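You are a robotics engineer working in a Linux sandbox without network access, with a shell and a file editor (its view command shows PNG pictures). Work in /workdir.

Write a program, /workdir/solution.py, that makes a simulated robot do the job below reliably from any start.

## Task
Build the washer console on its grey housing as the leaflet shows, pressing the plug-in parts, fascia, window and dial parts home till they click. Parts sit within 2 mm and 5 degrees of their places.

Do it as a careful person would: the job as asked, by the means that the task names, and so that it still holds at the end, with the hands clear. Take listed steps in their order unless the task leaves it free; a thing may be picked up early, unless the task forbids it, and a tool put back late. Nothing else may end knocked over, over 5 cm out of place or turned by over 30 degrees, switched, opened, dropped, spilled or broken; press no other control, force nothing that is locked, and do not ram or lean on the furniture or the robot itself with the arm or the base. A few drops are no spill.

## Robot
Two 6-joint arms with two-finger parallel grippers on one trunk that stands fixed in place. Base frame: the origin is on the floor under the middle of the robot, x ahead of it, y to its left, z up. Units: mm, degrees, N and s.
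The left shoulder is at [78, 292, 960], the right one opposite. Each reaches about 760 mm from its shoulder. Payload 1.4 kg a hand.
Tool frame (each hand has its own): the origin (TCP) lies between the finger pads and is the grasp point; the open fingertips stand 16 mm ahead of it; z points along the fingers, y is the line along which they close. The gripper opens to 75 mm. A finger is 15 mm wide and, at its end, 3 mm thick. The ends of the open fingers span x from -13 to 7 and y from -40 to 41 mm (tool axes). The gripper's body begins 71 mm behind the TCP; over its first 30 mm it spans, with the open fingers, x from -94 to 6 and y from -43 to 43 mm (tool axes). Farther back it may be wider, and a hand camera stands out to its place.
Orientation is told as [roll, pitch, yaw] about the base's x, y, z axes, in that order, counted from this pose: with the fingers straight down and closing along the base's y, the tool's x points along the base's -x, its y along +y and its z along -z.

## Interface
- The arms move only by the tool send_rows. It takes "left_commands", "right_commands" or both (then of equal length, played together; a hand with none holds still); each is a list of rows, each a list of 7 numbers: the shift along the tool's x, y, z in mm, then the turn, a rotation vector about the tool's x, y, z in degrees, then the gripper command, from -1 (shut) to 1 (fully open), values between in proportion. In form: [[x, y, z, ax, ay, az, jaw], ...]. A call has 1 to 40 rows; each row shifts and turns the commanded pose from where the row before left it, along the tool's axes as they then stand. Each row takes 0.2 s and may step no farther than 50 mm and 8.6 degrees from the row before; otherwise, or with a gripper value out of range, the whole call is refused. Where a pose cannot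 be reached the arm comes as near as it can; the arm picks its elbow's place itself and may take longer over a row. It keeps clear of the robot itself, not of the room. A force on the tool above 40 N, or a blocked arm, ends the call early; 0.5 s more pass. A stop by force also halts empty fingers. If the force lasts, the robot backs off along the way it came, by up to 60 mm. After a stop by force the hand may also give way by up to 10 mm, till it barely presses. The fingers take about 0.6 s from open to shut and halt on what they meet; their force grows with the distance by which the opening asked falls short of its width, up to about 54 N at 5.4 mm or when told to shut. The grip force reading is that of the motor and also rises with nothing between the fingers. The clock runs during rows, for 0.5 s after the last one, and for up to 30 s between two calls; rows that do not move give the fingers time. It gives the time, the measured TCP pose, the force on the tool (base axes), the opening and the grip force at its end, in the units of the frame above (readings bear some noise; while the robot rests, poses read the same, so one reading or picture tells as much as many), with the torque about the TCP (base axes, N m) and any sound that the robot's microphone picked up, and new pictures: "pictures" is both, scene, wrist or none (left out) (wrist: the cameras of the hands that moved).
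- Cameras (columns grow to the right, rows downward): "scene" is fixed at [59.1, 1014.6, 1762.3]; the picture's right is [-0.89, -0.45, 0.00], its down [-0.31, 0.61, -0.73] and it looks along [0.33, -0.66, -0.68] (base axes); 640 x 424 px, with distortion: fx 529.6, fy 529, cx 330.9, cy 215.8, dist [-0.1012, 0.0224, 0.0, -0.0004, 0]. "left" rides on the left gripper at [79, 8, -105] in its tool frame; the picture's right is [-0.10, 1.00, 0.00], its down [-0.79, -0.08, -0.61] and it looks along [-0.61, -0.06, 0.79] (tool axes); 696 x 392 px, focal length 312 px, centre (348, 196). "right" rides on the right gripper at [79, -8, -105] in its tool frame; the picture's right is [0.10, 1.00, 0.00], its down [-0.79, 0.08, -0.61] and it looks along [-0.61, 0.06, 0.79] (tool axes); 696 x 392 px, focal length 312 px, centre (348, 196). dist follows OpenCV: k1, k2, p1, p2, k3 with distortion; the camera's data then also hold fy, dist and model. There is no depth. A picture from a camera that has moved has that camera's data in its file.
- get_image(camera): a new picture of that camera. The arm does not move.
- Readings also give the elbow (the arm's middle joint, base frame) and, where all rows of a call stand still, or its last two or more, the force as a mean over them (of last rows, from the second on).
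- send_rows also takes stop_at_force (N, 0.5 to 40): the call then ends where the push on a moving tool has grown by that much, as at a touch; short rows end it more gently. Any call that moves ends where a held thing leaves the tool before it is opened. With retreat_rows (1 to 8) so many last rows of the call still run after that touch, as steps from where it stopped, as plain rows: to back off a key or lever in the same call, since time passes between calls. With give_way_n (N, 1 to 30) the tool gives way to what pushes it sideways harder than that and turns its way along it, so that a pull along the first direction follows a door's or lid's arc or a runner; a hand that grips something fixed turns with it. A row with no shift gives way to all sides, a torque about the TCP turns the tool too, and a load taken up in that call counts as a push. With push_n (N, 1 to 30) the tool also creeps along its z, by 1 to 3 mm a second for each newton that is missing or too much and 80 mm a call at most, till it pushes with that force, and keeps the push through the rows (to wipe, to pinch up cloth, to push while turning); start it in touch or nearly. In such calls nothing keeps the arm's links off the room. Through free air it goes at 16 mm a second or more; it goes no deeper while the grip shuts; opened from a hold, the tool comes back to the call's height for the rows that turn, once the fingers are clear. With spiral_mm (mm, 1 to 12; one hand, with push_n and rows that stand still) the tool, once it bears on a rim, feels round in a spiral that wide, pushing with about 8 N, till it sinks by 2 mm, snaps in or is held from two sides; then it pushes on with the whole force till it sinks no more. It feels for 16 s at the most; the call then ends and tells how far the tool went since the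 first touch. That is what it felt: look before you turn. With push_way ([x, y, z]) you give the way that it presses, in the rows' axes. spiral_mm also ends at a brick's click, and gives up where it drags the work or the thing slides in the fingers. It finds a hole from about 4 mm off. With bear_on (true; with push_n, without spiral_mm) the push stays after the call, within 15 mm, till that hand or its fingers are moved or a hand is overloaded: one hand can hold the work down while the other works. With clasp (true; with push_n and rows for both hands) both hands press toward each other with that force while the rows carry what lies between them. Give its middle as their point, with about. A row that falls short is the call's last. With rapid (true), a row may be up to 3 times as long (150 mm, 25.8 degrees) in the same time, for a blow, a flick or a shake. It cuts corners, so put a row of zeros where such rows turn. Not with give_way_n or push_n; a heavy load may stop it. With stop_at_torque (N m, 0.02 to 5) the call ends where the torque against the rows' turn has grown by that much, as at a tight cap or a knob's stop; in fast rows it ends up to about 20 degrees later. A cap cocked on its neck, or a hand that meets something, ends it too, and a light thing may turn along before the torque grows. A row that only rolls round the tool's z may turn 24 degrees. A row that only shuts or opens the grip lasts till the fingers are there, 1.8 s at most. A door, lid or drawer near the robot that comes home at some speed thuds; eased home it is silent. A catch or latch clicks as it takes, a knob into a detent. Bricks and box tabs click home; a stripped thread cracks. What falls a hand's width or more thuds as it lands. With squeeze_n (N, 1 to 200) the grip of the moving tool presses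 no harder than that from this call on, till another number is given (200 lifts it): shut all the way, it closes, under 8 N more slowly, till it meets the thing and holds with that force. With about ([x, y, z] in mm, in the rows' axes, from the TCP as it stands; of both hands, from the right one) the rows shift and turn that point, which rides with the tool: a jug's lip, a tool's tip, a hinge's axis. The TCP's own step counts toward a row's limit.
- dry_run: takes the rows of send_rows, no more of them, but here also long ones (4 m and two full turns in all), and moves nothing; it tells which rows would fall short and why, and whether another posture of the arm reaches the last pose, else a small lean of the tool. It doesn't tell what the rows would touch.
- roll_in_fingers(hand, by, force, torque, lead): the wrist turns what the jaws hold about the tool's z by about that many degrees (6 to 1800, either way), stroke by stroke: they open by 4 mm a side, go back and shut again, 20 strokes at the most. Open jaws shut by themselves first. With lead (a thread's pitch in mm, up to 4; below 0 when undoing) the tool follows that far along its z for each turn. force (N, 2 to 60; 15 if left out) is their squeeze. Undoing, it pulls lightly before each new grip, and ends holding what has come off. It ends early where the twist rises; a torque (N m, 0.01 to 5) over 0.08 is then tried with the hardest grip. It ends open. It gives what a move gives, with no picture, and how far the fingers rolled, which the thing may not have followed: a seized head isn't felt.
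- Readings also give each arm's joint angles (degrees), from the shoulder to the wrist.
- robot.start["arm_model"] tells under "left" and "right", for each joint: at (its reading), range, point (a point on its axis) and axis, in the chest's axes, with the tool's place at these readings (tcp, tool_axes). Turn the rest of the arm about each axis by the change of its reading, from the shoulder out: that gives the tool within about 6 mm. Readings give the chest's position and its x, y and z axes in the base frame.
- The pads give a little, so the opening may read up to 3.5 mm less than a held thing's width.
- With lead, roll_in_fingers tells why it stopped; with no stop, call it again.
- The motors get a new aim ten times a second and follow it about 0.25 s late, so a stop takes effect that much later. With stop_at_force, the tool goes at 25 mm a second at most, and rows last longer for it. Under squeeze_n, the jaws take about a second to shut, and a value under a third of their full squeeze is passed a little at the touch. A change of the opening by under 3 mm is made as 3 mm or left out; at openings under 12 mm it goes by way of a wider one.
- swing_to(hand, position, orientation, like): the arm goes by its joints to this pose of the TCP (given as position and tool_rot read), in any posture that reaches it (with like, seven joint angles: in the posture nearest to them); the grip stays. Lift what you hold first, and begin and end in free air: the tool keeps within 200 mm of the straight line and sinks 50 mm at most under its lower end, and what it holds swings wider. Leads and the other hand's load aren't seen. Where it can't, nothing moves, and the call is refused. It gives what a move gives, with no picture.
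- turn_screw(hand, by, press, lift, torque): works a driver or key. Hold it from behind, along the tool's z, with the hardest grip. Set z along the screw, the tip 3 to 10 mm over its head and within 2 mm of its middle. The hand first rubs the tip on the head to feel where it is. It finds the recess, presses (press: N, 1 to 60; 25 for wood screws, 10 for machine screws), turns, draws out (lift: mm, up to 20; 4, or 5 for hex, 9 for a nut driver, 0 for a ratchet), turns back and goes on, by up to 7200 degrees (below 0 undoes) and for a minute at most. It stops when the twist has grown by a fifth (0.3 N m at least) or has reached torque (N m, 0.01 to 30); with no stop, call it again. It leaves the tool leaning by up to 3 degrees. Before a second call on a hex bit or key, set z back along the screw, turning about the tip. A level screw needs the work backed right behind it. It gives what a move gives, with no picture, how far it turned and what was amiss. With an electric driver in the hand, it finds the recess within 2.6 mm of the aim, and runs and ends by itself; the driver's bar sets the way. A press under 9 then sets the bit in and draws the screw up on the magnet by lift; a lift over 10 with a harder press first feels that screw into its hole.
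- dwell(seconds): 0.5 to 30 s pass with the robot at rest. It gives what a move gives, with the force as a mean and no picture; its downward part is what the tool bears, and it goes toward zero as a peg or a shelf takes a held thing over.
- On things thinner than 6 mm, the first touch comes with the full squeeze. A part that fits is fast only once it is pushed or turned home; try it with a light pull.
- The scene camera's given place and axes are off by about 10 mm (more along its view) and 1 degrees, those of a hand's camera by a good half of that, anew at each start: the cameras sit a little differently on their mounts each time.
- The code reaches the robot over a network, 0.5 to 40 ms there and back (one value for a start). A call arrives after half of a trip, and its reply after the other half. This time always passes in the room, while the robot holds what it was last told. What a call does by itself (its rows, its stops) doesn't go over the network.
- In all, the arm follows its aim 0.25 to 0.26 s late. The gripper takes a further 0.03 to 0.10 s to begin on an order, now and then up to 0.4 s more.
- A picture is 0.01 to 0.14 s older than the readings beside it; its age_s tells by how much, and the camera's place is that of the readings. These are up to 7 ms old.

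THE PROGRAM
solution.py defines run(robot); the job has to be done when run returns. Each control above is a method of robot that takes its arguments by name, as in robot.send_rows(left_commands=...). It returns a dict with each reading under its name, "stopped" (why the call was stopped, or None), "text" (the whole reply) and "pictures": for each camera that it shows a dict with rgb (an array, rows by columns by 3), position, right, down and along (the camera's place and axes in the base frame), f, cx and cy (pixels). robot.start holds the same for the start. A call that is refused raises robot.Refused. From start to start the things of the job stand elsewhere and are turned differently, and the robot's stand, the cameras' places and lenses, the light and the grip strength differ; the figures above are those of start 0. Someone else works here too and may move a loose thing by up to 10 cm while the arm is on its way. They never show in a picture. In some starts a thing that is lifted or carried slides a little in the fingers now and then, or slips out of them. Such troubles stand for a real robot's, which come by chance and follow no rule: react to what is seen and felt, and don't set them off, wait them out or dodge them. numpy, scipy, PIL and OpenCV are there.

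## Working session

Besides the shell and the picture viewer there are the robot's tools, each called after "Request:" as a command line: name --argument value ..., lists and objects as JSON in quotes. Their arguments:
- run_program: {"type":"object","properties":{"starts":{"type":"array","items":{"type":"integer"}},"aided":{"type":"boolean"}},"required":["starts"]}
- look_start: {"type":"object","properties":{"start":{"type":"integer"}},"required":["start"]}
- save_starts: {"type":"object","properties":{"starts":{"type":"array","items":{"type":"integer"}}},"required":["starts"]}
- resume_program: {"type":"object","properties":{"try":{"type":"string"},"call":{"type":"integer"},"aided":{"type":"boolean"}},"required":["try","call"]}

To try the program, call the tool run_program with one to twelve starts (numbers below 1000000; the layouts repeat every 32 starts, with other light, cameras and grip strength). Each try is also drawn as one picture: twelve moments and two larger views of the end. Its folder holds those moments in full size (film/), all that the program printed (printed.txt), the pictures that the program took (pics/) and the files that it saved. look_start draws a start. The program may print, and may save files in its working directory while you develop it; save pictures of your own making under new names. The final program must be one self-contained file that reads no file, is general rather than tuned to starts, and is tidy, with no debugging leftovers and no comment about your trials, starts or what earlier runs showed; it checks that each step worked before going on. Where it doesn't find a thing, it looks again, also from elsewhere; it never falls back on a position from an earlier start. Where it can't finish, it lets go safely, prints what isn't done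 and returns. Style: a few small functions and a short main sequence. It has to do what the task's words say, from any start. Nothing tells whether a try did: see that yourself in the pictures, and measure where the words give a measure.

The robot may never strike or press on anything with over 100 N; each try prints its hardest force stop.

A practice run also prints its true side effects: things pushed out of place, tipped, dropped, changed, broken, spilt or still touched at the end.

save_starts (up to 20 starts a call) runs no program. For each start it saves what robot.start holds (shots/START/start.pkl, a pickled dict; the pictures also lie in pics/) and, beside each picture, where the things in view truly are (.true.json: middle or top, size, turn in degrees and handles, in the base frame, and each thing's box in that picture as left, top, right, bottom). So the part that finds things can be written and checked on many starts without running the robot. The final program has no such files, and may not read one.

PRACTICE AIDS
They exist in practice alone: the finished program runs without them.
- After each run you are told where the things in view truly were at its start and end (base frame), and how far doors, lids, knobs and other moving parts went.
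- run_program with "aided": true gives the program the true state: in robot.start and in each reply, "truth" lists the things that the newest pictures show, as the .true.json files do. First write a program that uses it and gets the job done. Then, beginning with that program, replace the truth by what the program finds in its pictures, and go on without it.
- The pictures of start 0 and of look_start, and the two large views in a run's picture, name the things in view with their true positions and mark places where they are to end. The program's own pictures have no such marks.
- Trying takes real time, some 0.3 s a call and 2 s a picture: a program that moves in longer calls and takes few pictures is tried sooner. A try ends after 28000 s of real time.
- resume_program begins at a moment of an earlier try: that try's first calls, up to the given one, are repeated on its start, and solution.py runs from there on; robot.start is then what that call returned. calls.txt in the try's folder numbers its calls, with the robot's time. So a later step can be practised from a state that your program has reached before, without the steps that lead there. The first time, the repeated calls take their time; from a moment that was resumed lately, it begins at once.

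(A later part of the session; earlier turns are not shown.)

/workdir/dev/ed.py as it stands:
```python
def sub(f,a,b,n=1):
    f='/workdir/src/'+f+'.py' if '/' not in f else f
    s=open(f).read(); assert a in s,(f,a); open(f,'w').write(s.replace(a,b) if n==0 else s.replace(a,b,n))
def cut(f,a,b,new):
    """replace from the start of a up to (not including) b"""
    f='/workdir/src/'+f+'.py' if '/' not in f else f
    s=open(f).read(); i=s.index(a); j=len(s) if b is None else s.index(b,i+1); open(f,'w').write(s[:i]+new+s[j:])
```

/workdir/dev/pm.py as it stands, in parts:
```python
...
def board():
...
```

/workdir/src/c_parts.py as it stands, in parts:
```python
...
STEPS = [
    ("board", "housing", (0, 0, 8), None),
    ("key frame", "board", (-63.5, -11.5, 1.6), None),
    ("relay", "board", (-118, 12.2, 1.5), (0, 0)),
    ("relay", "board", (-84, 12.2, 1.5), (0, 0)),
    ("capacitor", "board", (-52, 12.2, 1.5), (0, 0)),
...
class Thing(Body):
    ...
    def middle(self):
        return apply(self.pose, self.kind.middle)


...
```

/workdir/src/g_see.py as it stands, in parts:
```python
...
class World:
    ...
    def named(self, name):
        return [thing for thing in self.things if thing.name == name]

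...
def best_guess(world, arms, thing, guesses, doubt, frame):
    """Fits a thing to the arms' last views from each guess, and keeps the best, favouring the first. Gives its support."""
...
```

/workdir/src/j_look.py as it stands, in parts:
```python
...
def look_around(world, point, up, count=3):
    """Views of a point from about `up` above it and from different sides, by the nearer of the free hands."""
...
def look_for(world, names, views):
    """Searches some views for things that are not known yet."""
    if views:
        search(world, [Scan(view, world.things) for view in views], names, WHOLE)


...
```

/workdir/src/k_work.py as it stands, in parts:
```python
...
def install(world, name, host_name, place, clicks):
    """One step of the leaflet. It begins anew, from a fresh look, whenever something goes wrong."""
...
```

```bash
cd /workdir; cat src/j_look.py src/k_work.py; cat dev/build.sh dev/trace.py dev/pr.sh
```

```text
# ---------------------------------------------------------------- looking over the table

NAMES = [step[0] for step in STEPS] + ["housing", "plug tray", "dial tray", "board rest", "leaflet", "bin"]
WHOLE = (170, -720), (1060, 720)
# The left hand's poses, mirrored for the right: the arm's heading, how far out, height, yaw and lean.
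SURVEY = [(0, 200, 900, 0, -20), (0, 280, 950, -30, 0), (20, 440, 900, -90, -20), (-20, 440, 900, -60, 0),
          (-35, 330, 860, 0, 40), (-20, 440, 1000, 30, 20), (0, 360, 950, 30, 0), (0, 360, 950, 90, -20),
          (-20, 360, 950, 90, -20)]


def survey(world):
    """Looks over the table with both hands, calibrates the arms by what they see, and finds the things."""
    views = [arm.look(arm.robot.start) for arm in world.arms]
    for arm in world.arms[::-1]:
        park(world, arm)
    for arm in world.arms:
        arm.jaw = NARROW
        for way, out, z, yaw, leaning in SURVEY:
            with contextlib.suppress(Trouble):
                travel(world, arm, shift(60, 300 * arm.sign) @ turn(2, way * arm.sign) @ hand_pose((out, 0, z), yaw * arm.sign, leaning))
                views.append(arm.look())
        park(world, arm)
        find_mount(arm, [view for view in views if view.arm is arm])
    align(world.arms, views)
    for large in (True, False):
        map_table(world, [Scan(view, []) for view in views])
        search(world, [Scan(view, world.things) for view in views], [name for name in NAMES if KINDS[name].large == large], WHOLE)
        adjust(world, views)
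    if unknown(world):
        look_for(world, unknown(world), sweep(world))
    for board in world.named("board") if not world.named("board rest") else ():
        if board.middle()[2] > TABLE + board.kind.middle[2] + 3:
            world.things.append(Thing("board rest", shift(*board.pose[:2, 3], TABLE) @ turn(2, heading(board.pose[:3, 0]))))


def look_around(world, point, up, count=3):
    """Views of a point from about `up` above it and from different sides, by the nearer of the free hands."""
    views = []
    for arm in sorted(world.arms, key=lambda arm: -arm.sign * point[1]):
        if views or arm.held:
            continue
        poses, eyes = viewpoints(world, arm, point, (up, up + 50), (60, 110, 160, 220, 300, 380))
        sights, arm.jaw = unit(eyes - point), NARROW
        worth = sights[:, 2] ** 0.5 / length(eyes - point)
        for _ in range(count + 3):
            if len(views) == count or not worth.any():
                break
            best = worth.argmax()
            worth *= np.minimum(length(sights - sights[best]) / 0.9, 1)
            with contextlib.suppress(Trouble):
                travel(world, arm, poses[best])
                observe(world, [arm])
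                views.append(arm.view)
    return views


def sweep(world):
    """Close views of the whole table."""
    return [view for y in (-480, -290, -100, 100, 290, 480) for x in (280, 470, 660)
            for view in look_around(world, np.array([x, y, TABLE]), 200, 1)]


def look_for(world, names, views):
    """Searches some views for things that are not known yet."""
    if views:
        search(world, [Scan(view, world.things) for view in views], names, WHOLE)


def unknown(world):
    """The names of the parts that haven't been found."""
    wanted = collections.Counter(NAMES[:len(STEPS) + 1])
    return list((wanted - collections.Counter(thing.name for thing in world.things)).elements())


def topmost(world, thing):
    """The large thing that shows best of a thing and what is built onto it."""
    return max((each for each in world.group(thing) if each is thing or each.kind.bulk > 5000), key=lambda each: each.middle()[2])


def find_again(world, thing):
    """Finds a thing anew, with all that is built onto it: where it was, else farther off, else anywhere."""
    group, marker, views = world.group(thing), topmost(world, thing), []
    known = [other for other in world.things if other not in group]
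    for up, reach in ((140, 30), (240, 160), (None, 0)):
        views += look_around(world, marker.middle(), up + marker.kind.radius / 2) if up else sweep(world)
        scans = [Scan(view, known) for view in views]
        area = marker.middle()[:2] + np.array([[-1], [1]]) * (reach + marker.kind.radius) if up else WHOLE
        same = Thing(marker.name, marker.pose)
        fits = [(refined(scans, same, known), same)] if scans else [(0, same)]
        for by_colour in (True, False):
            if scans and max(score for score, _ in fits) < (FOUND + 0.1 if marker.kind.large or not by_colour else 1):
                fits += fits_in(world, scans, [marker.name], area, by_colour, [marker.pose[2, 3] - TABLE] * bool(marker.host))
        score, found = max(fits, key=lambda pair: pair[0])
        if 0.1 < score < 0.5 and not marker.kind.large and min(other.distance(found.corners()).min() for other in known) < 6:
            score, found = max((score, found), leaning(scans, found, known), key=lambda pair: pair[0])
        if score > (FOUND / 2 if len(group) > 1 else FOUND):
            move = found.pose @ inv(marker.pose)
            for each in group:
                each.pose = move @ each.pose
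            return
    raise Lost(f"the {thing.name} can't be found")


def check_there(world, arm, thing):
    """Looks at a loose thing, and gives up on it if it is not where it was."""
    outlines = observe(world, [arm])
    shown = sum(len(outline.local) for outline in outlines if outline.body is thing) > 25
    if shown and support(outlines, thing) * explained([Scan(arm.view, [other for other in world.things if other is not thing])], thing) < 0.15:
        raise Trouble(f"the {thing.name} has moved")


def check_load(world, eyes):
    """Looks at what the first of the arms holds, and finds it anew if it has slid in the fingers."""
    arm, part = eyes[0], eyes[0].held
    outlines = observe(world, eyes)
    tool, swing = arm.tool(), min(12, 250 / part.kind.radius)
    guesses = [tool @ shift(5 * x, 0, 5 * z) @ turn(1, swing * pitch) @ arm.in_hand
               for x, z, pitch in itertools.product((0, -1, 1), repeat=3)]
    before = part.pose
    edges = best_guess(world, eyes, part, guesses, GRIP_DOUBT * [2, 1, 2, 1, 2, 1], tool)
    if misfit(part, before).max() > 1.5:
        arm.in_hand = inv(tool) @ part.pose
        return observe(world, eyes)
    part.pose = before
    return outlines


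def misfit(part, place):
    """How far a part's foot is beside its place and above it, at the worst."""
    foot = part.kind.foot
    off = apply(inv(place) @ part.pose, foot) - foot
    return np.array([length(off[:, :2].mean(0) if part.kind.turns == ROUND else off[:, :2]).max(), off[:, 2].max()])


# ---------------------------------------------------------------- handling the parts

SQUEEZE = 30
ASIDE = [(0, 0), (0, 0), (1.2, 0), (-1.2, 0), (0, 1.2), (0, -1.2)]


def check_reach(world, arm, pose):
    """Asks the robot whether the arm can get to a pose."""
    if not arm.can_follow(clear_route(world, arm, raised(pose, 40)) + [pose]):
        arm.setbacks.append((pose, 3))
        raise Trouble("a pose is out of reach")


def take(world, part, move):
    """Grips a part and lifts it."""
    arm, part.pose = move.arm, move.pick
    arm.grip(move.width + 9)
    travel(world, arm, raised(part.pose @ move.grasp, 40))
    check_there(world, arm, part)
    check_reach(world, arm, part.pose @ move.grasp)
    check_reach(world, arm, move.put @ move.grasp)
    arm.settle(raised(part.pose @ move.grasp, 14), within=1.5)
    check_there(world, arm, part)
    arm.settle(part.pose @ move.grasp, size=0.8)
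    arm.grip(0, squeeze_n=SQUEEZE)
    if not 0.75 * move.width - 1 < arm.width < move.width + 3:
        arm.grip(move.width + 9)
        raise Trouble(f"the {part.name} is not in the fingers")
    arm.held, arm.in_hand = part, inv(arm.tool()) @ part.pose
    arm.in_hand[1, 3] -= (arm.in_hand @ move.grasp)[1, 3]
    arm.move([raised(arm.tool(), 35)], step=12)
    observe(world, [arm])


def carry(world, arm, pose):
    travel(world, arm, pose @ inv(arm.in_hand))


def let_go(arm, gap):
    """Opens the fingers by `gap` and lifts them clear."""
    arm.held = None
    arm.grip(arm.width + gap)
    arm.ease(raised(arm.tool(), 10), 0.4)
    arm.move([raised(arm.tool(), 22)], step=12)


def set_down(world, arm, pose):
    """Stands the held part on the table."""
    part = arm.held
    carry(world, arm, raised(pose, 25))
    check_load(world, [arm])
    if not has_room(world, arm, raised(pose, 2)):
        pose = standing(part)
    arm.settle(raised(pose, 8) @ inv(arm.in_hand), within=1.5)
    observe(world, [arm])
    arm.ease(raised(pose, -1.5) @ inv(arm.in_hand), 0.6)
    part.pose = standing(part)
    let_go(arm, 9)


def call_watcher(world, arm, place):
    """Brings the other hand to where it can watch the work. Gives the arms that look on."""
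    other = world.other(arm)
    other.jaw = NARROW
    for pose in watch_poses(world, other, arm, place)[:4]:
        with contextlib.suppress(Trouble):
            travel(world, other, pose)
            return [arm, other]
    return [arm]


def line_up(world, eyes, place):
    """Holds the part at `place()` till the pictures no longer change where the hand has to be."""
    arm = eyes[0]
    for _ in range(4):
        before = arm.as_told(place() @ inv(arm.in_hand))
        arm.settle(place() @ inv(arm.in_hand), tries=2)
        observe(world, eyes)
        if length((arm.as_told(place() @ inv(arm.in_hand)) - before)[:2, 3]) < 0.8:
            return


def lower(arm, place, high, low):
    """Lowers the held part with a small shake, which helps it to find its way in."""
    steps = int(high - low)
    heights = np.r_[np.linspace(high, low, steps), low, low, low]
    arm.shake([raised(place, height) @ inv(arm.in_hand) for height in heights], [0.5] * steps + [0.35, 0.2, 0])


def fit_in(world, arm, host, seat, clicks):
    """Puts the held part into its seat on `host`, and presses it till it clicks if it is of that kind."""
    part, kind, heard, eyes = arm.held, arm.held.kind, arm.clicks, [arm]
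    housing = world.named("housing")[0]
    carry(world, arm, raised(host.pose @ seat, kind.entry + 20))
    for aside in ASIDE:
        if len(eyes) == 1:
            eyes = call_watcher(world, arm, host.pose @ seat)
        if support(check_load(world, eyes), topmost(world, housing)) < 0.15:
            for each in eyes[::-1]:
                park(world, each)
            find_again(world, housing)
            raise Trouble("the housing has moved")
        if not has_room(world, arm, raised(host.pose @ seat, kind.loose)):
            raise Trouble(f"the {part.name} has slid too far in the fingers")
        line_up(world, eyes, lambda: raised(host.pose @ shift(*aside) @ seat, kind.entry + 3.5))
        lower(arm, host.pose @ shift(*aside) @ seat, kind.entry + 3.5, kind.loose - 3)
        observe(world, eyes)
        beside, above = misfit(part, host.pose @ seat)
        if clicks and arm.clicks == heard and beside < 2 and above < kind.entry + 1.5:
            park(world, world.other(arm))
            eyes = [arm]
            arm.press(host.pose @ seat @ inv(arm.in_hand), apply(host.pose @ seat, (*clicks, 0)))
        if arm.clicks > heard if clicks else above < kind.loose + 2.5:
            return eyes
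        arm.ease(raised(host.pose @ seat, kind.entry + 8) @ inv(arm.in_hand), 0.5)
    raise Trouble(f"the {part.name} does not go in")


def is_seated(world, eyes, part):
    """Whether a part that doesn't click has gone all the way down to its place."""
    place = inv(part.host.pose) @ part.pose
    observe(world, eyes)
    guesses = [raised(part.pose, height) for height in (0, 4, 8, 12)]
    edges = best_guess(world, eyes, part, guesses, np.r_[1, 1, 1.5, np.full(3, 40 / part.kind.radius)], shift(*part.middle()))
    return edges > 0.2 and misfit(part, part.host.pose @ place)[1] < 3


def put_aside(world, arm):
    """Stands the held part on the nearest bare spot, as it lies in the fingers if need be."""
    part, relief = arm.held, Relief([thing for thing in world.things if thing is not arm.held])
    level = shift(*-part.middle()[:2]) @ standing(part)
    puts = np.array([shift(*spot) @ turn(2, yaw) @ level for spot in free_spots(world, relief, part.kind.radius) for yaw in range(0, 360, 30)])
    cost = awkwardness(arm, relief, raised(puts, 2) @ inv(arm.in_hand), np.full(len(puts), round(arm.width) + 6))
    cost += length(puts[:, :3, 3] - part.pose[:3, 3]) / 300 + length(puts[:, :3, 0] - part.pose[:3, 0])
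    if not np.isfinite(cost.min(initial=np.inf)):
        raise Trouble(f"no place for the {part.name}")
    set_down(world, arm, puts[cost.argmin()])


def recover(world):
    """Lifts the hands clear, and puts down what they still hold."""
    for arm in world.arms:
        with contextlib.suppress(Trouble):
            arm.send([arm.aim] * 3)
            if arm.held and arm.width < 4:
                arm.held.pose, arm.held = standing(arm.held), None
            if arm.tool()[2, 3] < TABLE + 90:
                arm.move([raised(arm.tool(), 30)], step=10)
    for arm in world.arms:
        if arm.held:
            with contextlib.suppress(Trouble):
                put_aside(world, arm)


def loose_part(world, name):
    """The nearest part of that name that isn't built in yet, freshly looked at."""
    if all(thing.host for thing in world.named(name)) or "housing" in unknown(world):
        look_for(world, unknown(world), sweep(world))
    loose = [thing for thing in world.named(name) if not thing.host]
    if not loose or "housing" in unknown(world):
        raise Lost(f"the {name if not loose else 'housing'} can't be found")
    part = min(loose, key=lambda thing: thing.middle()[0])
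    find_again(world, part)
    return part


def carry_out(world, part, move, host, clicks):
    """Makes one move with a part. Gives whether it is built in then."""
    seat = inv(host.pose) @ raised(move.put, -part.kind.loose)
    try:
        take(world, part, move)
        if not move.final:
            set_down(world, move.arm, move.put)
            return False
        eyes = fit_in(world, move.arm, host, seat, clicks)
    except Trouble:
        move.arm.setbacks.append(((move.put if move.arm.held else move.pick) @ move.grasp, 0.4))
        raise
    part.pose, part.host = host.pose @ seat, host
    with contextlib.suppress(Trouble):
        let_go(move.arm, 5)
        if not clicks and not is_seated(world, eyes, part):
            part.host = None
        park(world, world.other(move.arm))
    return part.host is host


def install(world, name, host_name, place, clicks):
    """One step of the leaflet. It begins anew, from a fresh look, whenever something goes wrong."""
    why = f"the {name} does not stay in its place"
    for _ in range(12):
        try:
            part, host = loose_part(world, name), world.named(host_name)[0]
            if carry_out(world, part, next_move(world, part, host.pose @ shift(*place)), host, clicks):
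                return
        except Trouble as trouble:
            why = str(trouble)
            recover(world)
    raise Lost(why)


def run(robot):
    world, to_do = World(robot), list(STEPS)
    try:
        survey(world)
        while to_do:
            install(world, *to_do[0])
            to_do.pop(0)
    except (Trouble, Lost) as trouble:
        print(f"Stopped: {trouble}. Not built in: {', '.join(step[0] for step in to_do)}.")
    for arm in world.arms * 2:
        with contextlib.suppress(Trouble):
            park(world, arm)
#!/bin/bash
# build.sh            final program;  build.sh t   with tracing;  build.sh t CHECKPOINT [steps]  resume
cd /workdir; cat src/[a-z]_*.py > solution.py
[ -n "$1" ] && cat dev/trace.py >> solution.py
[ -n "$2" ] && echo "RESUME='$(realpath $2)'; UPTO=${3:-99}" >> solution.py
python3 -c "import ast;ast.parse(open('solution.py').read())"; wc -l solution.py


# ======================= dev only: logging, overlays, checkpoints
import os,pickle,time,resource
T0=time.time()
np.set_printoptions(precision=1,suppress=True,linewidth=200)
CALLS=[0]; SHOT=[0]
def P(*a): print(f'{CALLS[0]:4d}',*[f'{x:.2f}' if isinstance(x,(float,np.floating)) else x for x in a],flush=True)
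class Spy:
    def __init__(s,robot): s.r=robot; s.start=robot.start; s.Refused=robot.Refused; s.truth=None
    def __getattr__(s,k):
        f=getattr(s.r,k)
        def g(**kw):
            CALLS[0]+=1; r=f(**kw)
            if k=='get_image': s.truth=r.get('truth')
            if k!='dry_run' and (r.get('heard') or r.get('stopped')): P('   #',r.get('heard') or '',r.get('stopped') or '')
            if k!='dry_run' and 'out of reach' in r.get('text',''): P('   #',[l for l in r['text'].split('\n') if 'out of reach' in l])
            if k=='dry_run' and 'short' in r['text']: WHY.append(r['text'][r['text'].find('('):][:75])
            return r
        return g
def draw(view,outs,s=2,g=0.7):
    im=cv2.resize((255*(view.rgb.clip(0,255)/255)**g).astype(np.uint8)[:,:,::-1].copy(),None,fx=s,fy=s,interpolation=cv2.INTER_CUBIC)
    for o in outs:
        if not len(o.local): continue
        o.measure(2); m=o.misses()[0]; at=o.pixels()[0]
        for (x,y),w,e in zip((at+.5)*s-.5,o.weight,m):
            cv2.circle(im,(int(round(x*8)),int(round(y*8))),8,(0,255,0) if w>.2 and abs(e)<.8 else (0,0,255),-1,cv2.LINE_AA,3)
    return im
def wrap_fn(name,after=None,before=None,cls=None):
    f=getattr(cls,name) if cls else globals()[name]
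    def g(*a,**k):
        b=before(*a,**k) if before else None
        r=f(*a,**k)
        if after: after(r,b,*a,**k)
        return r
    setattr(cls,name,g) if cls else globals().__setitem__(name,g)
def _obs(outs,b,world,arms):
    os.makedirs('my',exist_ok=True)
    for i,a in enumerate(arms): cv2.imwrite(f'my/{CALLS[0]-len(arms)+1+i:04d}.jpg',draw(a.view,[o for o in outs if o.view is a.view]),[1,80])
    P('      obs',*[f'{x.side[0]} drift {untwist(inv(x.tool_at(x.q,x.play))@x.tool())}'+(f' sup {support(outs,x.held):.2f}' if x.held else '') for x in arms])
wrap_fn('observe',_obs)
def checkpoint(world,tag):
    st=dict(n=CALLS[0],bare=np.packbits(world.bare),table=np.packbits(world.table),things=[(t.name,t.pose,world.things.index(t.host) if t.host else None) for t in world.things],
      arms=[{k:(world.things.index(v) if k=='held' and v else v) for k,v in a.__dict__.items() if k not in('robot','reply','view')} for a in world.arms])
    pickle.dump(st,open(f'cp_{st["n"]}.pkl','wb')); P('CHECKPOINT',tag,f'cpu {time.process_time():.0f} real {time.time()-T0:.0f} mem {resource.getrusage(0).ru_maxrss//1024}')
def restore(robot,path):
    st=pickle.load(open(path,'rb')); CALLS[0]=st['n']; w=World.__new__(World)
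    w.things=[Thing(n,p) for n,p,h in st['things']]; w.bare,w.table=(np.unpackbits(st[k])[:CELLS.prod()].reshape(CELLS).astype(bool) for k in('bare','table'))
    for t,(n,p,h) in zip(w.things,st['things']): t.host=None if h is None else w.things[h]
    w.arms=[]
    for d in st['arms']:
        a=Arm.__new__(Arm); a.__dict__.update(d); a.robot=robot; a.setbacks=d.get('setbacks',[]); a.held=None if d['held'] is None else w.things[d['held']]; w.arms.append(a)
    return w
def where(t): return f'{t.name} {t.middle().round()} yaw {heading(t.pose[:3,0]):.0f} tilt {angle(t.pose[:3,2],UP):.0f}'
def _tr(self,*a): Exception.__init__(self,*a); P('TROUBLE',*a,*(WHY if 'clear way' in a[0] or 'reach' in a[0] else []))
Trouble.__init__=_tr
wrap_fn('survey',lambda r,b,w:(P('SURVEY unknown',unknown(w),*[where(t) for t in w.things if t.name in('housing','board','fascia')]),checkpoint(w,'survey')))
wrap_fn('install',lambda r,b,w,name,*a:checkpoint(w,'DONE '+name))
wrap_fn('sweep',lambda r,b,w:P('SWEEP',len(r)))
LAST={}
wrap_fn('refined',lambda r,b,s,t,*a:LAST.__setitem__(t.pose.tobytes(),r))
def _fa(r,b,w,t):
    m=topmost(w,t); P('  found',where(t),f'moved {length(t.middle()-apply(b,t.kind.middle)):.1f} {angle(b[:3,2],t.pose[:3,2]):.0f} best {max(LAST.values()):.2f}')
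wrap_fn('find_again',_fa,lambda w,t:(LAST.clear(),t.pose.copy())[1])
wrap_fn('next_move',lambda m,b,w,part,goal:P('MOVE',part.name,m.arm.side,f'w {m.width:.0f}','final' if m.final else f'via {m.put[:2,3].round()} tilt {angle(m.put[:3,2],UP):.0f}',f'leans {lean(m.pick@m.grasp):.0f} {lean(m.put@m.grasp):.0f}'))
wrap_fn('take',lambda r,b,w,part,m:P('  taken w',m.arm.width,'in hand',untwist(m.arm.in_hand@m.grasp)))
wrap_fn('explained',lambda r,b,*a:LAST.__setitem__('e',0) or globals().__setitem__('EXPL',r))
wrap_fn('support',lambda r,b,o,t:globals().__setitem__('SUP',r))
wrap_fn('check_there',lambda r,b,w,a,t:P('    there edges',SUP,'share',EXPL,'moved',t.middle()-b),lambda w,a,t:t.middle())
wrap_fn('check_load',lambda r,b,w,e:P('    load',untwist(e[0].in_hand@inv(b)),'sup',support(r,e[0].held),'base',support(r,topmost(w,w.named('housing')[0])),'w',e[0].width),lambda w,e:e[0].in_hand.copy())
wrap_fn('call_watcher',lambda r,b,w,a,pl:P('    watcher',(r[1].tool()@r[1].mount)[:3,3]-pl[:3,3] if len(r)>1 else None))
wrap_fn('line_up',lambda r,b,w,e,pl:P('    lined',untwist(inv(pl())@e[0].held.pose)))
_misfit=misfit
def misfit(part,place):
    import sys
    r=_misfit(part,place); c=sys._getframe(1).f_code.co_name
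    if c!='check_load': P('    misfit',c,r,untwist(inv(place)@part.pose))
    return r
wrap_fn('best_guess',lambda r,b,w,arms,t,g,*a:P('    guess',r,untwist(inv(g[0])@t.pose)))
wrap_fn('pressing',before=lambda a,pose,pt,f:P(f'      press {f}',(a.tool()-pose)[:3,3],a.force),cls=Arm)
wrap_fn('press',lambda r,b,a,pose,pt:P('    PRESS',r),cls=Arm)
wrap_fn('recover',lambda r,b,w:P('  recovered'))
wrap_fn('put_aside',before=lambda w,a:P('  put aside',a.held.name))
WHY=[]
wrap_fn('route',lambda r,b,a,rel,st:WHY.append('route' if r else 'none'))
wrap_fn('clear_route',before=lambda w,a,p:(WHY.clear(),WHY.extend([a.tool()[:3,3].round(),p[:3,3].round(),w.other(a).tool()[:3,3].round()])))
_run=run
RESUME=None
def run(robot):
    spy=Spy(robot)
    if not RESUME: return _run(spy)
    w=restore(spy,RESUME)
    for step in STEPS[sum(t.host is not None for t in w.things):][:UPTO]: install(w,*step)
    for a in w.arms: park(w,a)
#!/bin/bash
# pr.sh RUN [exclude regex]
d=$(ls -d /workdir/runs/$1* | tail -1); grep -v -E "${2:-  obs|  press }" $d/printed.txt | uniq -c | sed -E 's/^ +1 //; s/ +/ /g; s/\[ /[/g; s/\.([] ])/\1/g' | cut -c1-200
```

```bash
cd /workdir; cat dev/ed.py; python3 - <<'E'
import sys; sys.path.insert(0,'dev')
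from ed import *
cut('j_look','    for board in world.named("board") if not','\n\ndef look_around','')
E
tail -n +10 src/j_look.py | head -30
```

```text
def sub(f,a,b,n=1):
    f='/workdir/src/'+f+'.py' if '/' not in f else f
    s=open(f).read(); assert a in s,(f,a); open(f,'w').write(s.replace(a,b) if n==0 else s.replace(a,b,n))
def cut(f,a,b,new):
    """replace from the start of a up to (not including) b"""
    f='/workdir/src/'+f+'.py' if '/' not in f else f
    s=open(f).read(); i=s.index(a); j=len(s) if b is None else s.index(b,i+1); open(f,'w').write(s[:i]+new+s[j:])
          (-20, 360, 950, 90, -20)]


def survey(world):
    """Looks over the table with both hands, calibrates the arms by what they see, and finds the things."""
    views = [arm.look(arm.robot.start) for arm in world.arms]
    for arm in world.arms[::-1]:
        park(world, arm)
    for arm in world.arms:
        arm.jaw = NARROW
        for way, out, z, yaw, leaning in SURVEY:
            with contextlib.suppress(Trouble):
                travel(world, arm, shift(60, 300 * arm.sign) @ turn(2, way * arm.sign) @ hand_pose((out, 0, z), yaw * arm.sign, leaning))
                views.append(arm.look())
        park(world, arm)
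        find_mount(arm, [view for view in views if view.arm is arm])
    align(world.arms, views)
    for large in (True, False):
        map_table(world, [Scan(view, []) for view in views])
        search(world, [Scan(view, world.things) for view in views], [name for name in NAMES if KINDS[name].large == large], WHOLE)
        adjust(world, views)
    if unknown(world):
        look_for(world, unknown(world), sweep(world))


def look_around(world, point, up, count=3):
    """Views of a point from about `up` above it and from different sides, by the nearer of the free hands."""
    views = []
    for arm in sorted(world.arms, key=lambda arm: -arm.sign * point[1]):
        if views or arm.held:
```

```bash
cd /workdir; python3 - <<'E'
import sys; sys.path.insert(0,'dev')
from ed import *
sub('k_work','''        while to_do:
            install(world, *to_do[0])
            to_do.pop(0)
''','''        lay = [board.middle() for board in world.named("board")]
        while to_do:
            install(world, *to_do[0])
            if to_do.pop(0) is STEPS[0] and lay and not world.named("board rest"):
                look_for(world, ["board rest"], look_around(world, lay[0], 220))
''')
sub('j_look','    edges = best_guess(world, eyes, part, guesses, GRIP','    best_guess(world, eyes, part, guesses, GRIP')
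E
dev/build.sh t
```

```text
1958 solution.py
```

Request:
run_program --starts '[33,34,38]'

```text
start 33: the program ran to its end; ended at 2756 s after 1517 calls; force stops 0; side effects: none; picture: runs/035_start33/film.png
truly, at the start (base frame, mm): console housing middle [410.0, 0.0, 749.0], turned -90.0 degrees; circuit board middle [315.0, 0.0, 763.0], turned -90.0 degrees; key frame middle [540.0, 266.0, 746.0], turned -105.0 degrees; red push key middle [243.0, -179.0, 755.0], turned 113.0 degrees; blue push key middle [218.0, -269.0, 755.0], turned -95.0 degrees; grey push key middle [586.0, 17.0, 755.0], turned -54.0 degrees; grey push key middle [207.0, 159.0, 755.0], turned 65.0 degrees; grey push key middle [255.0, 19.0, 755.0], turned -30.0 degrees; green push key middle [359.0, -21.0, 755.0], turned 96.0 degrees; light ring middle [534.0, -303.0, 751.0], turned 24.0 degrees; console fascia middle [490.0, -14.0, 756.0], turned -89.0 degrees; relay middle [611.0, 236.0, 747.0], turned -3.0 degrees; relay middle [321.0, 203.0, 747.0], turned -22.0 degrees; film capacitor middle [207.0, 57.0, 745.0], turned 56.0 degrees; buzzer middle [588.0, 78.0, 748.0], turned -117.0 degrees; time display middle [502.0, 404.0, 746.0], turned -48.0 degrees
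truly, at the end (base frame, mm): console housing middle [417.0, 0.0, 749.0], turned -91.0 degrees; circuit board middle [416.0, -1.0, 759.0], turned -91.0 degrees; red push key middle [405.0, 10.0, 768.0], turned -114.0 degrees; grey push key middle [406.0, 94.0, 768.0], turned -107.0 degrees; grey push key middle [405.0, 53.0, 768.0], turned 97.0 degrees; grey push key middle [406.0, 73.0, 768.0], turned 36.0 degrees; green push key middle [406.0, 116.0, 768.0], turned -69.0 degrees; light ring middle [415.0, -111.0, 761.0], turned 18.0 degrees; console fascia middle [417.0, 0.0, 761.0], turned -91.0 degrees; time display middle [416.0, -47.0, 764.0], turned -91.0 degrees; display window middle [416.0, -46.0, 779.0], turned -91.0 degrees; dial bezel middle [415.0, -110.0, 779.0], turned 119.0 degrees; programme grip middle [415.0, -111.0, 794.0], turned 16.0 degrees; centre cap middle [415.0, -111.0, 805.0], turned -109.0 degrees; trim holder middle [349.0, -253.0, 746.0], turned -102.0 degrees; plug-in parts holder middle [420.0, 262.0, 746.0], turned -90.0 degrees
] [-1.4 -1.   2.7]
1429    # snap 
1430     PRESS True
1433 CHECKPOINT DONE knob cpu 527 real 1617 mem 608
1436       obs r drift [-0.7  0.6  0.6 -0.1 -0.2 -0. ]
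1439       obs r drift [-0.3 -0.3 -0.2  0.  -0.1 -0. ]
1442       obs r drift [ 0.1  0.5 -0.1 -0.2 -0.   0. ]
1442   found cap [ 654. -363.  744.] yaw -24 tilt 2 moved 0.2 0 best 0.29
1442 MOVE cap right w 29 via [ 500. -222.] tilt 0 leans 32 30
1446       obs r drift [-0.4 -0.7 -0.4  0.1  0.1 -0. ]
1446     there edges 0.35 share 0.92 moved [-0.5  0.8 -0. ]
1453       obs r drift [-0.5 -0.2 -0.7  0.1  0.1 -0. ]
1453     there edges 0.27 share 0.87 moved [-0.6 -0.9 -0. ]
1457       obs r drift [-0.6 -0.2 -0.7  0.1  0.1 -0. ] sup 0.26
1457   taken w 28.70 in hand [-1.2 -0.4  0.1  0.4 -2.4  0.1]
1460       obs r drift [ 0.1 -0.   0.   0.  -0.  -0. ] sup 0.18
1460     guess 0.19 [ -0.1   2.6  -3.5 -10.3  -0.1   0.1]
1461       obs r drift [ 0.5 -0.1  0.2  0.  -0.  -0. ] sup 0.23
1461     load [-4.1 -0.1  5.  -0.   9.7  0. ] sup 0.23 base 0.52 w 28.70
1464       obs r drift [-0.1 -0.1  0.2  0.1 -0.  -0.2] sup 0.22
1471       obs r drift [ 1.2 -0.5 -0.3 -0.2  0.2 -0.2]
1475       obs r drift [-1.7  0.3  3.   0.3 -0.2 -0.2]
1478       obs r drift [-0.4  1.2  1.2  0.3 -0.3 -0.2]
1478   found cap [ 498. -219.  744.] yaw -0 tilt 0 moved 3.9 0 best 0.34
1478 MOVE cap right w 29 final leans 0 1
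1482       obs r drift [-1.2  0.9  0.7  0.4 -0.1 -0.1]
1482     there edges 0.51 share 0.96 moved [-0.2  0.1  0. ]
1488       obs r drift [-1.   0.8  0.8  0.5 -0.2 -0.1]
1488     there edges 0.44 share 0.94 moved [ 0.  -0.3  0. ]
1494       obs r drift [-1.1  0.9  0.7  0.4 -0.2 -0.1] sup 0.41
1494   taken w 28.70 in hand [-0.4  0.   1.2 -0.1 -1.4  0.1]
1499     watcher [ -1.4 300.7 156.7]
1501       obs r drift [ 0.7  0.2  0.  -0.2  0.  -0.1] sup 0.41 l drift [-1.   0.4 -0.3 -0.1 -0.3 -0.1]
1501     guess 0.40 [ 0.  -0.1  0.1 -0.8  0.1 -0. ]
1501     load [-0.2 -0.  -0.2 -0.1  1.1 -0. ] sup 0.41 base 0.73 w 28.70
1504       obs r drift [ 0.8  0.1 -0.3 -0.1  0.1 -0.1] sup 0.26 l drift [-1.1  0.3 -0.4 -0.1 -0.3 -0.1]
1504     lined [ 0.3 -0.7  0.4  0.2  0.1 -0.3]
1507       obs r drift [ 0.2  0.3 -0.3 -0.1  0.1 -0.2] sup 0.31 l drift [-1.2  0.5 -0.2 -0.  -0.3 -0. ]
1507     misfit fit_in [0.5 3.5] [ 0.4 -0.3  3.4 -0.  -0.2 -0. ]
1509       press 8 [ 0.4 -0.1  3.4] [-0.1 -0.1  1.9]
1510       press 14 [-0.1  0.2  2.2] [-0.2 -1.   8.7]
1511    # snap 
1512     PRESS True
1515 CHECKPOINT DONE cap cpu 543 real 1705 mem 608

start 34: the program ran to its end; ended at 657 s after 330 calls; force stops 0; side effects: none; picture: runs/035_start34/film.png
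truly, at the start (base frame, mm): console housing middle [423.0, -53.0, 749.0], turned -88.0 degrees; circuit board middle [297.0, -45.0, 763.0], turned -106.0 degrees; key frame middle [513.0, 264.0, 746.0], turned -86.0 degrees; red push key middle [572.0, 80.0, 755.0], turned 89.0 degrees; blue push key middle [277.0, 339.0, 755.0], turned 57.0 degrees; grey push key middle [569.0, 31.0, 755.0], turned 118.0 degrees; grey push key middle [422.0, -462.0, 755.0], turned 143.0 degrees; grey push key middle [201.0, 195.0, 755.0], turned 119.0 degrees; green push key middle [280.0, 147.0, 755.0], turned -112.0 degrees; light ring middle [504.0, -463.0, 751.0], turned 0.0 degrees; console fascia middle [505.0, -50.0, 756.0], turned -90.0 degrees; relay middle [207.0, 127.0, 747.0], turned 3.0 degrees; relay middle [446.0, 356.0, 747.0], turned 84.0 degrees; film capacitor middle [638.0, 218.0, 745.0], turned -140.0 degrees; buzzer middle [214.0, 273.0, 748.0], turned -145.0 degrees; time display middle [583.0, 328.0, 746.0], turned 109.0 degrees
truly, at the end (base frame, mm): console housing middle [424.0, -52.0, 749.0], turned -88.0 degrees; circuit board middle [424.0, -52.0, 759.0], turned -88.0 degrees; key frame middle [411.0, 11.0, 756.0], turned -88.0 degrees; red push key middle [572.0, 80.0, 755.0], turned 89.0 degrees; blue push key middle [277.0, 339.0, 755.0], turned 57.0 degrees; grey push key middle [569.0, 31.0, 755.0], turned 118.0 degrees; grey push key middle [422.0, -462.0, 755.0], turned 143.0 degrees; grey push key middle [201.0, 195.0, 755.0], turned 119.0 degrees; green push key middle [280.0, 147.0, 755.0], turned -112.0 degrees; light ring middle [504.0, -463.0, 751.0], turned 0.0 degrees; console fascia middle [505.0, -50.0, 756.0], turned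 -90.0 degrees; relay middle [207.0, 127.0, 747.0], turned 3.0 degrees; relay middle [446.0, 356.0, 747.0], turned 84.0 degrees; film capacitor middle [638.0, 218.0, 745.0], turned -140.0 degrees; buzzer middle [214.0, 273.0, 748.0], turned -145.0 degrees; time display middle [583.0, 328.0, 746.0], turned 109.0 degrees
0.2  0.3  0. ]
 230       obs l drift [ 0.5  0.7 -0.4 -0.6 -0.   0. ]
 234       obs l drift [ 0.6 -0.3 -0.3  0.4  0.1 -0. ]
 234   found relay [207. 127. 748.] yaw 2 tilt 90 moved 0.1 0 best 0.54
 234 TROUBLE no way to take the relay
 237   recovered
 240       obs l drift [ 0.7  0.  -0.2  0.2  0.4 -0. ]
 243       obs l drift [ 0.6  0.1 -0.3 -0.5  0.1 -0. ]
 247       obs l drift [ 0.7 -0.1 -0.4  0.4  0.1 -0.1]
 247   found relay [207. 127. 748.] yaw 3 tilt 90 moved 0.1 0 best 0.55
 247 TROUBLE no way to take the relay
 250   recovered
 253       obs l drift [ 1.   0.2 -0.3  0.2  0.4 -0.1]
 256       obs l drift [ 0.5  0.3 -0.4 -0.5  0.1 -0. ]
 260       obs l drift [ 0.3  0.2 -0.2  0.4  0.1 -0. ]
 260   found relay [207. 127. 748.] yaw 3 tilt 90 moved 0.0 0 best 0.54
 260 TROUBLE no way to take the relay
 263   recovered
 266       obs l drift [ 0.7 -0.2 -0.1  0.2  0.3  0. ]
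 269       obs l drift [ 0.7  0.5 -0.4 -0.5 -0.  -0. ]
 273       obs l drift [ 0.7  0.  -0.3  0.5  0.1 -0.1]
 273   found relay [207. 127. 748.] yaw 2 tilt 90 moved 0.1 0 best 0.55
 273 TROUBLE no way to take the relay
 276   recovered
 279       obs l drift [ 0.7  0.1 -0.1  0.2  0.4 -0. ]
 282       obs l drift [ 0.6  0.  -0.1 -0.5  0.1 -0. ]
 286       obs l drift [ 0.8 -0.1 -0.4  0.5  0.1 -0.1]
 286   found relay [207. 127. 748.] yaw 2 tilt 90 moved 0.1 0 best 0.55
 286 TROUBLE no way to take the relay
 289   recovered
 292       obs l drift [ 1.1 -0.1 -0.3  0.2  0.4 -0. ]
 295       obs l drift [ 0.6  0.1 -0.2 -0.4  0.   0. ]
 299       obs l drift [ 0.7  0.  -0.5  0.5  0.1 -0. ]
 299   found relay [207. 127. 748.] yaw 3 tilt 90 moved 0.1 0 best 0.54
 299 TROUBLE no way to take the relay
 302   recovered
 305       obs l drift [ 0.8 -0.  -0.1  0.2  0.4 -0. ]
 308       obs l drift [ 0.5 -0.  -0.4 -0.5  0.1 -0. ]
 312       obs l drift [ 1.  -0.2 -0.1  0.5  0.1 -0.1]
 312   found relay [207. 127. 748.] yaw 2 tilt 90 moved 0.1 0 best 0.54
 312 TROUBLE no way to take the relay
 315   recovered
 318       obs l drift [ 0.7  0.2 -0.2  0.2  0.3  0. ]
 321       obs l drift [ 0.4 -0.  -0.3 -0.5  0.2 -0. ]
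 325       obs l drift [ 0.9  0.1 -0.6  0.5  0.  -0. ]
 325   found relay [207. 127. 748.] yaw 3 tilt 90 moved 0.0 0 best 0.55
 325 TROUBLE no way to take the relay
 328   recovered
Stopped: no way to take the relay. Not built in: relay, relay, capacitor, buzzer, display, rotor, light ring, red key, blue key, grey key, grey key, grey key, green key, fascia, window, bezel, knob, cap.

start 38: the program ran to its end; ended at 1396 s after 764 calls; force stops 0; side effects: none; picture: runs/035_start38/film.png
truly, at the start (base frame, mm): console housing middle [440.0, -101.0, 749.0], turned -92.0 degrees; circuit board middle [337.0, -108.0, 763.0], turned -90.0 degrees; key frame middle [523.0, 158.0, 746.0], turned -86.0 degrees; red push key middle [306.0, 89.0, 755.0], turned -25.0 degrees; blue push key middle [323.0, 229.0, 755.0], turned 48.0 degrees; grey push key middle [319.0, -292.0, 755.0], turned 145.0 degrees; grey push key middle [287.0, -236.0, 755.0], turned 27.0 degrees; grey push key middle [242.0, -133.0, 755.0], turned 165.0 degrees; green push key middle [235.0, -35.0, 755.0], turned 152.0 degrees; light ring middle [541.0, -404.0, 751.0], turned -43.0 degrees; console fascia middle [537.0, -196.0, 756.0], turned -94.0 degrees; relay middle [228.0, 7.0, 747.0], turned 34.0 degrees; relay middle [676.0, 165.0, 747.0], turned 35.0 degrees; film capacitor middle [247.0, -97.0, 745.0], turned -68.0 degrees; buzzer middle [291.0, 177.0, 748.0], turned -141.0 degrees; time display middle [238.0, 91.0, 746.0], turned 23.0 degrees
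truly, at the end (base frame, mm): console housing middle [445.0, -103.0, 749.0], turned -93.0 degrees; circuit board middle [445.0, -103.0, 759.0], turned -93.0 degrees; key frame middle [438.0, -39.0, 756.0], turned -93.0 degrees; blue push key middle [323.0, 229.0, 755.0], turned 48.0 degrees; grey push key middle [319.0, -292.0, 755.0], turned 145.0 degrees; grey push key middle [287.0, -236.0, 755.0], turned 27.0 degrees; grey push key middle [242.0, -133.0, 755.0], turned 165.0 degrees; green push key middle [235.0, -35.0, 755.0], turned 152.0 degrees; light ring middle [541.0, -404.0, 751.0], turned -43.0 degrees; console fascia middle [537.0, -196.0, 756.0], turned -94.0 degrees; relay middle [464.0, 14.0, 761.0], turned 87.0 degrees; buzzer middle [459.0, -79.0, 759.0], turned 136.0 degrees; time display middle [443.0, -149.0, 764.0], turned -94.0 degrees; selector rotor middle [339.0, -342.0, 755.0], turned 173.0 degrees; display window middle [442.0, -385.0, 754.0], turned -88.0 degrees; dial bezel middle [259.0, -371.0, 745.0], turned -110.0 degrees
       obs r drift [ 0.5 -0.4 -0.2 -0.4 -0.3  0.1]
 668   found display [ 237. -288.  746.] yaw 90 tilt 22 moved 1.6 0 best 0.49
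 668 MOVE display right w 24 final leans 22 0
 673       obs r drift [ 0.1 -0.1  1.2  0.5 -0.   0. ]
 673     there edges 0.58 share 0.88 moved [ 0.2  0.2 -0. ]
 679       obs r drift [ 1.2 -0.5  0.7  0.7  0.  -0.1]
 679     there edges 0.54 share 0.86 moved [-0.1 -0.3  0. ]
 684       obs r drift [ 0.8 -0.1  1.1  0.6 -0.1  0. ] sup 0.56
 684   taken w 23.00 in hand [-0.4  0.1  1.5  0.1 -1.5  0.3]
 688     watcher [-143.6  260.5  120.5]
 690       obs r drift [ 0.1 -0.4 -0.3 -0.   0.1  0. ] sup 0.43 l drift [ 0.1  0.7 -0.5 -0.1 -0.1 -0.1]
 690     guess 0.44 [ 0.1 -0.   0.1 -0.  -0.1  0. ]
 690     load [ 0.3 -0.  -0.7  0.   0.7 -0.1] sup 0.43 base 0.51 w 23.00
 693       obs r drift [ 0.3 -0.3  0.  -0.1  0.1  0. ] sup 0.44 l drift [-0.1  0.6 -0.6 -0.1 -0.1 -0. ]
 693     lined [ 0.2 -0.2 -1.6 -0.3 -0.3 -0.1]
 696       obs r drift [-0.  -0.4 -0.2 -0.   0.2  0.1] sup 0.44 l drift [-0.2  0.5 -0.7 -0.1 -0.1 -0. ]
 696     misfit fit_in [0.1 0.1] [ 0.  -0.1 -0.  -0.4  0.7  0.1]
 698       press 8 [ 0.  -0.4 -0. ] [-0.8 -1.6  0.3]
 699       press 14 [-0.3  0.9 -1.3] [ 0.3 -0.1  8.5]
 700       press 19 [-1.2  1.1 -2.6] [-1.  -0.2 12. ]
 701    # snap 
 702     PRESS True
 705 CHECKPOINT DONE display cpu 281 real 838 mem 646
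 708       obs r drift [-0.1  0.6  1.9  0.1  0.2 -0.1]
 711       obs r drift [ 0.2 -0.6  0.9  0.2 -0.  -0. ]
 714       obs r drift [-0.1  0.2 -0.4 -0.  -0.   0. ]
 717       obs r drift [-0.8  0.1 -0.1 -0.1  0.1 -0.1]
 720       obs r drift [-0.4 -0.  -0.2 -0.   0.1  0. ]
 723       obs r drift [-0.1 -0.2 -0.2  0.  -0.  -0. ]
 726       obs r drift [ 0.1 -0.7  1.3  0.2  0.1  0. ]
 729       obs r drift [ 0.6 -0.7 -0.5  0.1  0.   0. ]
 732       obs r drift [-0.4 -0.4 -1.2  0.1 -0.2  0.1]
 737       obs l drift [-0.5  0.   0.3 -0.3 -0.3  0. ]
 740       obs l drift [-0.1 -0.   1.  -0.1 -0.2 -0. ]
 743       obs l drift [-0.1  0.1  0.1 -0.1 -0.   0. ]
 746       obs l drift [-0. -0.  0. -0. -0. -0.]
 749       obs l drift [-0.  0.  0. -0.  0.  0.]
 752       obs l drift [-0. -0.  0. -0.  0.  0.]
 755       obs l drift [-0. -0.  0. -0.  0. -0.]
 758       obs l drift [-0.  0.  0.  0.  0. -0.]
 762       obs l drift [ 0. -0.  0.  0. -0. -0.]
 762 SWEEP 18
Stopped: the rotor can't be found. Not built in: rotor, light ring, red key, blue key, grey key, grey key, grey key, green key, fascia, window, bezel, knob, cap.
```

View /workdir/runs/035_start33/film.png

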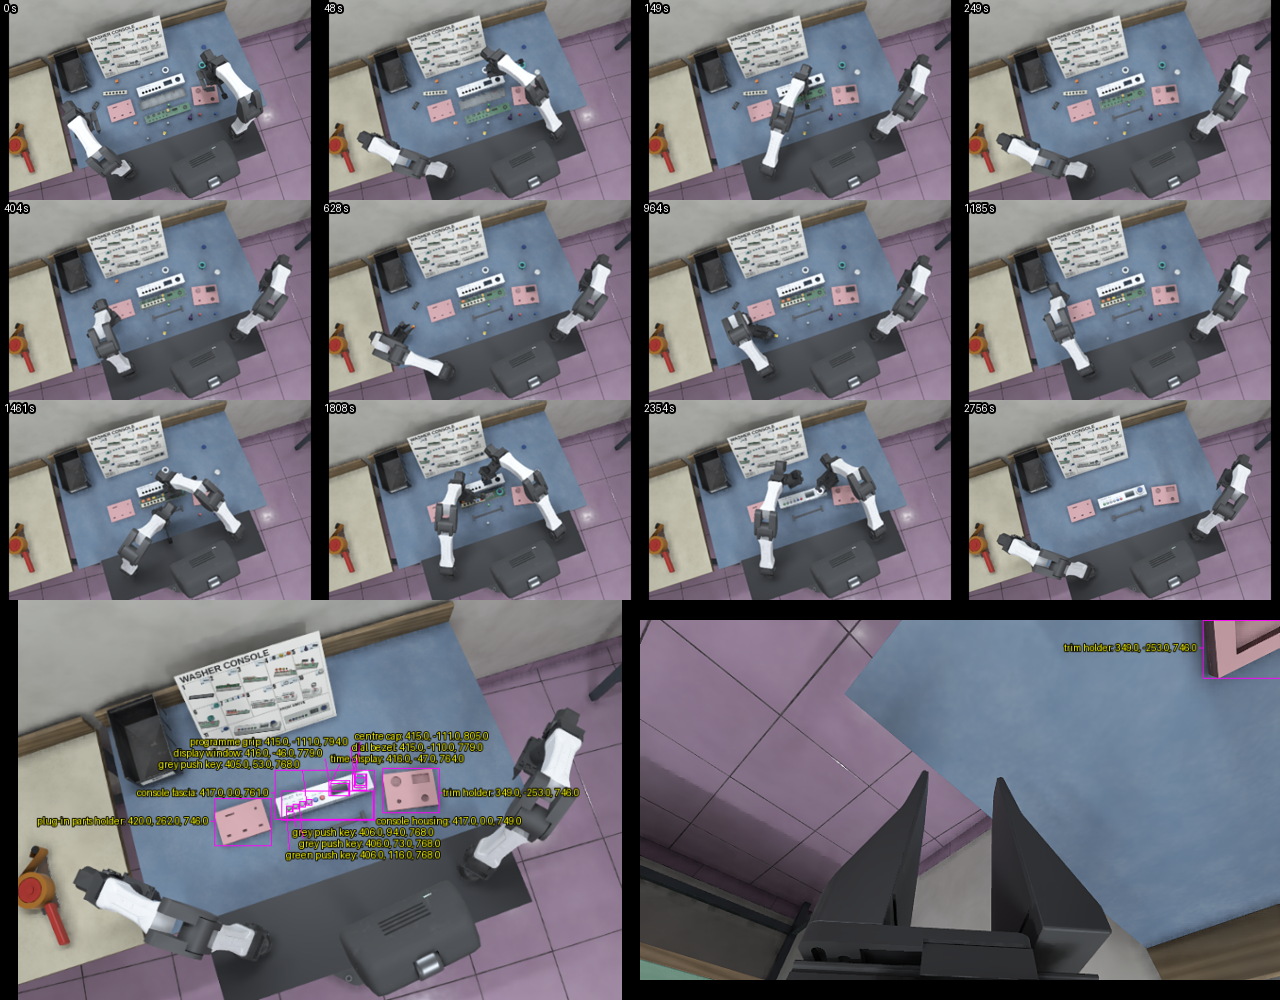

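```bash
cd /workdir; ls runs/035_start33 runs/035_start33/film; ls v | head -50; dev/pr.sh 035_start33 | grep -E "TROUBLE|CHECK|MOVE|SURVEY|SWEEP|#" | cut -c1-150
```

```text
runs/035_start33:
calls.txt
cp_1043.pkl
cp_1094.pkl
cp_1145.pkl
cp_1206.pkl
cp_1255.pkl
cp_130.pkl
cp_1384.pkl
cp_1433.pkl
cp_1515.pkl
cp_189.pkl
cp_267.pkl
cp_392.pkl
cp_582.pkl
cp_62.pkl
cp_628.pkl
cp_681.pkl
cp_765.pkl
cp_810.pkl
cp_855.pkl
cp_924.pkl
cp_998.pkl
film
film.png
my
pics
printed.txt
solution.py

runs/035_start33/film:
00_0s.png
01_48s.png
02_149s.png
03_249s.png
04_404s.png
05_628s.png
06_964s.png
07_1185s.png
08_1461s.png
09_1808s.png
10_2354s.png
11_2756s.png
a.png
b.png
o0.png
o12.png
o18.png
o3.png
o31.png
o5.png
o7.png
o8.png
u12.png
u18.png
u3.png
u7.png
u8.png
 62 SURVEY unknown [] fascia [490 -14 756] yaw -89 tilt 0 housing [411 -0 748] yaw -90 tilt 0 board [316 -0 763] yaw -90 tilt 0
 62 CHECKPOINT survey cpu 83 real 142 mem 608
 71 MOVE board left w 22 final leans 10 10
 130 CHECKPOINT DONE board cpu 110 real 224 mem 608
 152 MOVE key frame left w 22 final leans 0 0
 189 CHECKPOINT DONE key frame cpu 128 real 288 mem 608
 199 MOVE relay left w 19 via [320 362] tilt 90 leans 0 0
 233 MOVE relay left w 19 final leans 35 55
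 263 # snap 
 267 CHECKPOINT DONE relay cpu 152 real 381 mem 608
 276 MOVE relay left w 21 via [391 456] tilt 90 leans 25 25
 315 MOVE relay left w 19 via [385 442] tilt 90 leans 1 0
 348 MOVE relay left w 19 final leans 35 55
 388 # snap 
 392 CHECKPOINT DONE relay cpu 184 real 509 mem 608
 402 MOVE capacitor left w 18 via [560 152] tilt 90 leans 5 5
 413 TROUBLE the capacitor has moved
 426 MOVE capacitor right w 18 via [320 -362] tilt 90 leans 5 5
 438 TROUBLE the capacitor has moved
 453 MOVE capacitor right w 18 via [243 230] tilt 90 leans 25 25
 461 TROUBLE a pose is out of reach [216 50 798] [215 53 798] [241 512 919] route (row 4: the arm would meet the robot's body; short by 30.0 mm and 0.
 476 MOVE capacitor left w 18 via [243 214] tilt 90 leans 10 10
 510 MOVE capacitor left w 18 via [356 162] tilt 0 leans 35 55
 545 MOVE capacitor left w 10 final leans 10 10
 578 # snap 
 582 CHECKPOINT DONE capacitor cpu 248 real 710 mem 608
 592 MOVE buzzer left w 14 final leans 25 25
 624 # snap 
 628 CHECKPOINT DONE buzzer cpu 260 real 762 mem 608
 637 MOVE display left w 24 final leans 23 5
 677 # snap 
 681 CHECKPOINT DONE display cpu 279 real 819 mem 608
 692 MOVE rotor right w 14 via [320 -359] tilt 38 leans 22 47
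 725 MOVE rotor right w 14 final leans 23 15
 761 # snap 
 765 CHECKPOINT DONE rotor cpu 308 real 897 mem 608
 774 MOVE light ring right w 41 final leans 1 0
 810 CHECKPOINT DONE light ring cpu 324 real 947 mem 608
 820 MOVE red key right w 14 final leans 5 5
 855 CHECKPOINT DONE red key cpu 343 real 1000 mem 608
 865 MOVE blue key right w 14 final leans 6 5
 875 TROUBLE the blue key has moved
 887 MOVE blue key right w 14 final leans 10 10
 924 CHECKPOINT DONE blue key cpu 366 real 1066 mem 608
 936 MOVE grey key left w 14 final leans 11 10
 946 TROUBLE the grey key has moved
 959 MOVE grey key left w 14 final leans 11 10
 976 TROUBLE no clear way for the right arm [241 -514 919] [251 124 807] [409 55 818] route route route none
 998 CHECKPOINT DONE grey key cpu 385 real 1135 mem 608
1007 MOVE grey key left w 14 final leans 6 5
1043 CHECKPOINT DONE grey key cpu 399 real 1173 mem 608
1052 MOVE grey key left w 14 final leans 31 30
1094 CHECKPOINT DONE grey key cpu 420 real 1229 mem 608
1106 MOVE green key left w 14 final leans 0 0
1145 CHECKPOINT DONE green key cpu 435 real 1279 mem 608
1156 MOVE fascia right w 60 final leans 15 15
1202 # snap 
1206 CHECKPOINT DONE fascia cpu 459 real 1356 mem 608
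1217 MOVE window right w 34 final leans 0 0
1251 # snap 
1255 CHECKPOINT DONE window cpu 477 real 1413 mem 608
1264 MOVE bezel right w 45 final leans 17 20
1317 TROUBLE the bezel has slid too far in the fingers
1343 MOVE bezel right w 45 final leans 3 0
1380 # snap 
1384 CHECKPOINT DONE bezel cpu 515 real 1565 mem 608
1395 MOVE knob right w 34 final leans 0 1
1429 # snap 
1433 CHECKPOINT DONE knob cpu 527 real 1617 mem 608
1442 MOVE cap right w 29 via [500 -222] tilt 0 leans 32 30
1478 MOVE cap right w 29 final leans 0 1
1511 # snap 
1515 CHECKPOINT DONE cap cpu 543 real 1705 mem 608
```

```bash
cd /workdir; ls runs/035_start33/pics | head -24; python3 - <<'E'
import cv2,glob,numpy as np
fs=sorted(glob.glob('runs/035_start33/pics/*.png'))[:24]
ims=[cv2.putText(cv2.resize(cv2.imread(f),(348,196)),f.split('/')[-1],(5,15),0,.5,(0,255,255),1) for f in fs]
cv2.imwrite('v/a.png',np.vstack([np.hstack(ims[i:i+4]) for i in range(0,24,4)]))
E
```

```text
000_left.json
000_left.png
000_right.json
000_right.png
000_scene.json
000_scene.png
008_left.json
008_left.png
012_left.json
012_left.png
015_left.json
015_left.png
019_left.json
019_left.png
022_left.json
022_left.png
026_left.json
026_left.png
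029_left.json
029_left.png
033_left.json
033_left.png
036_left.json
036_left.png
```

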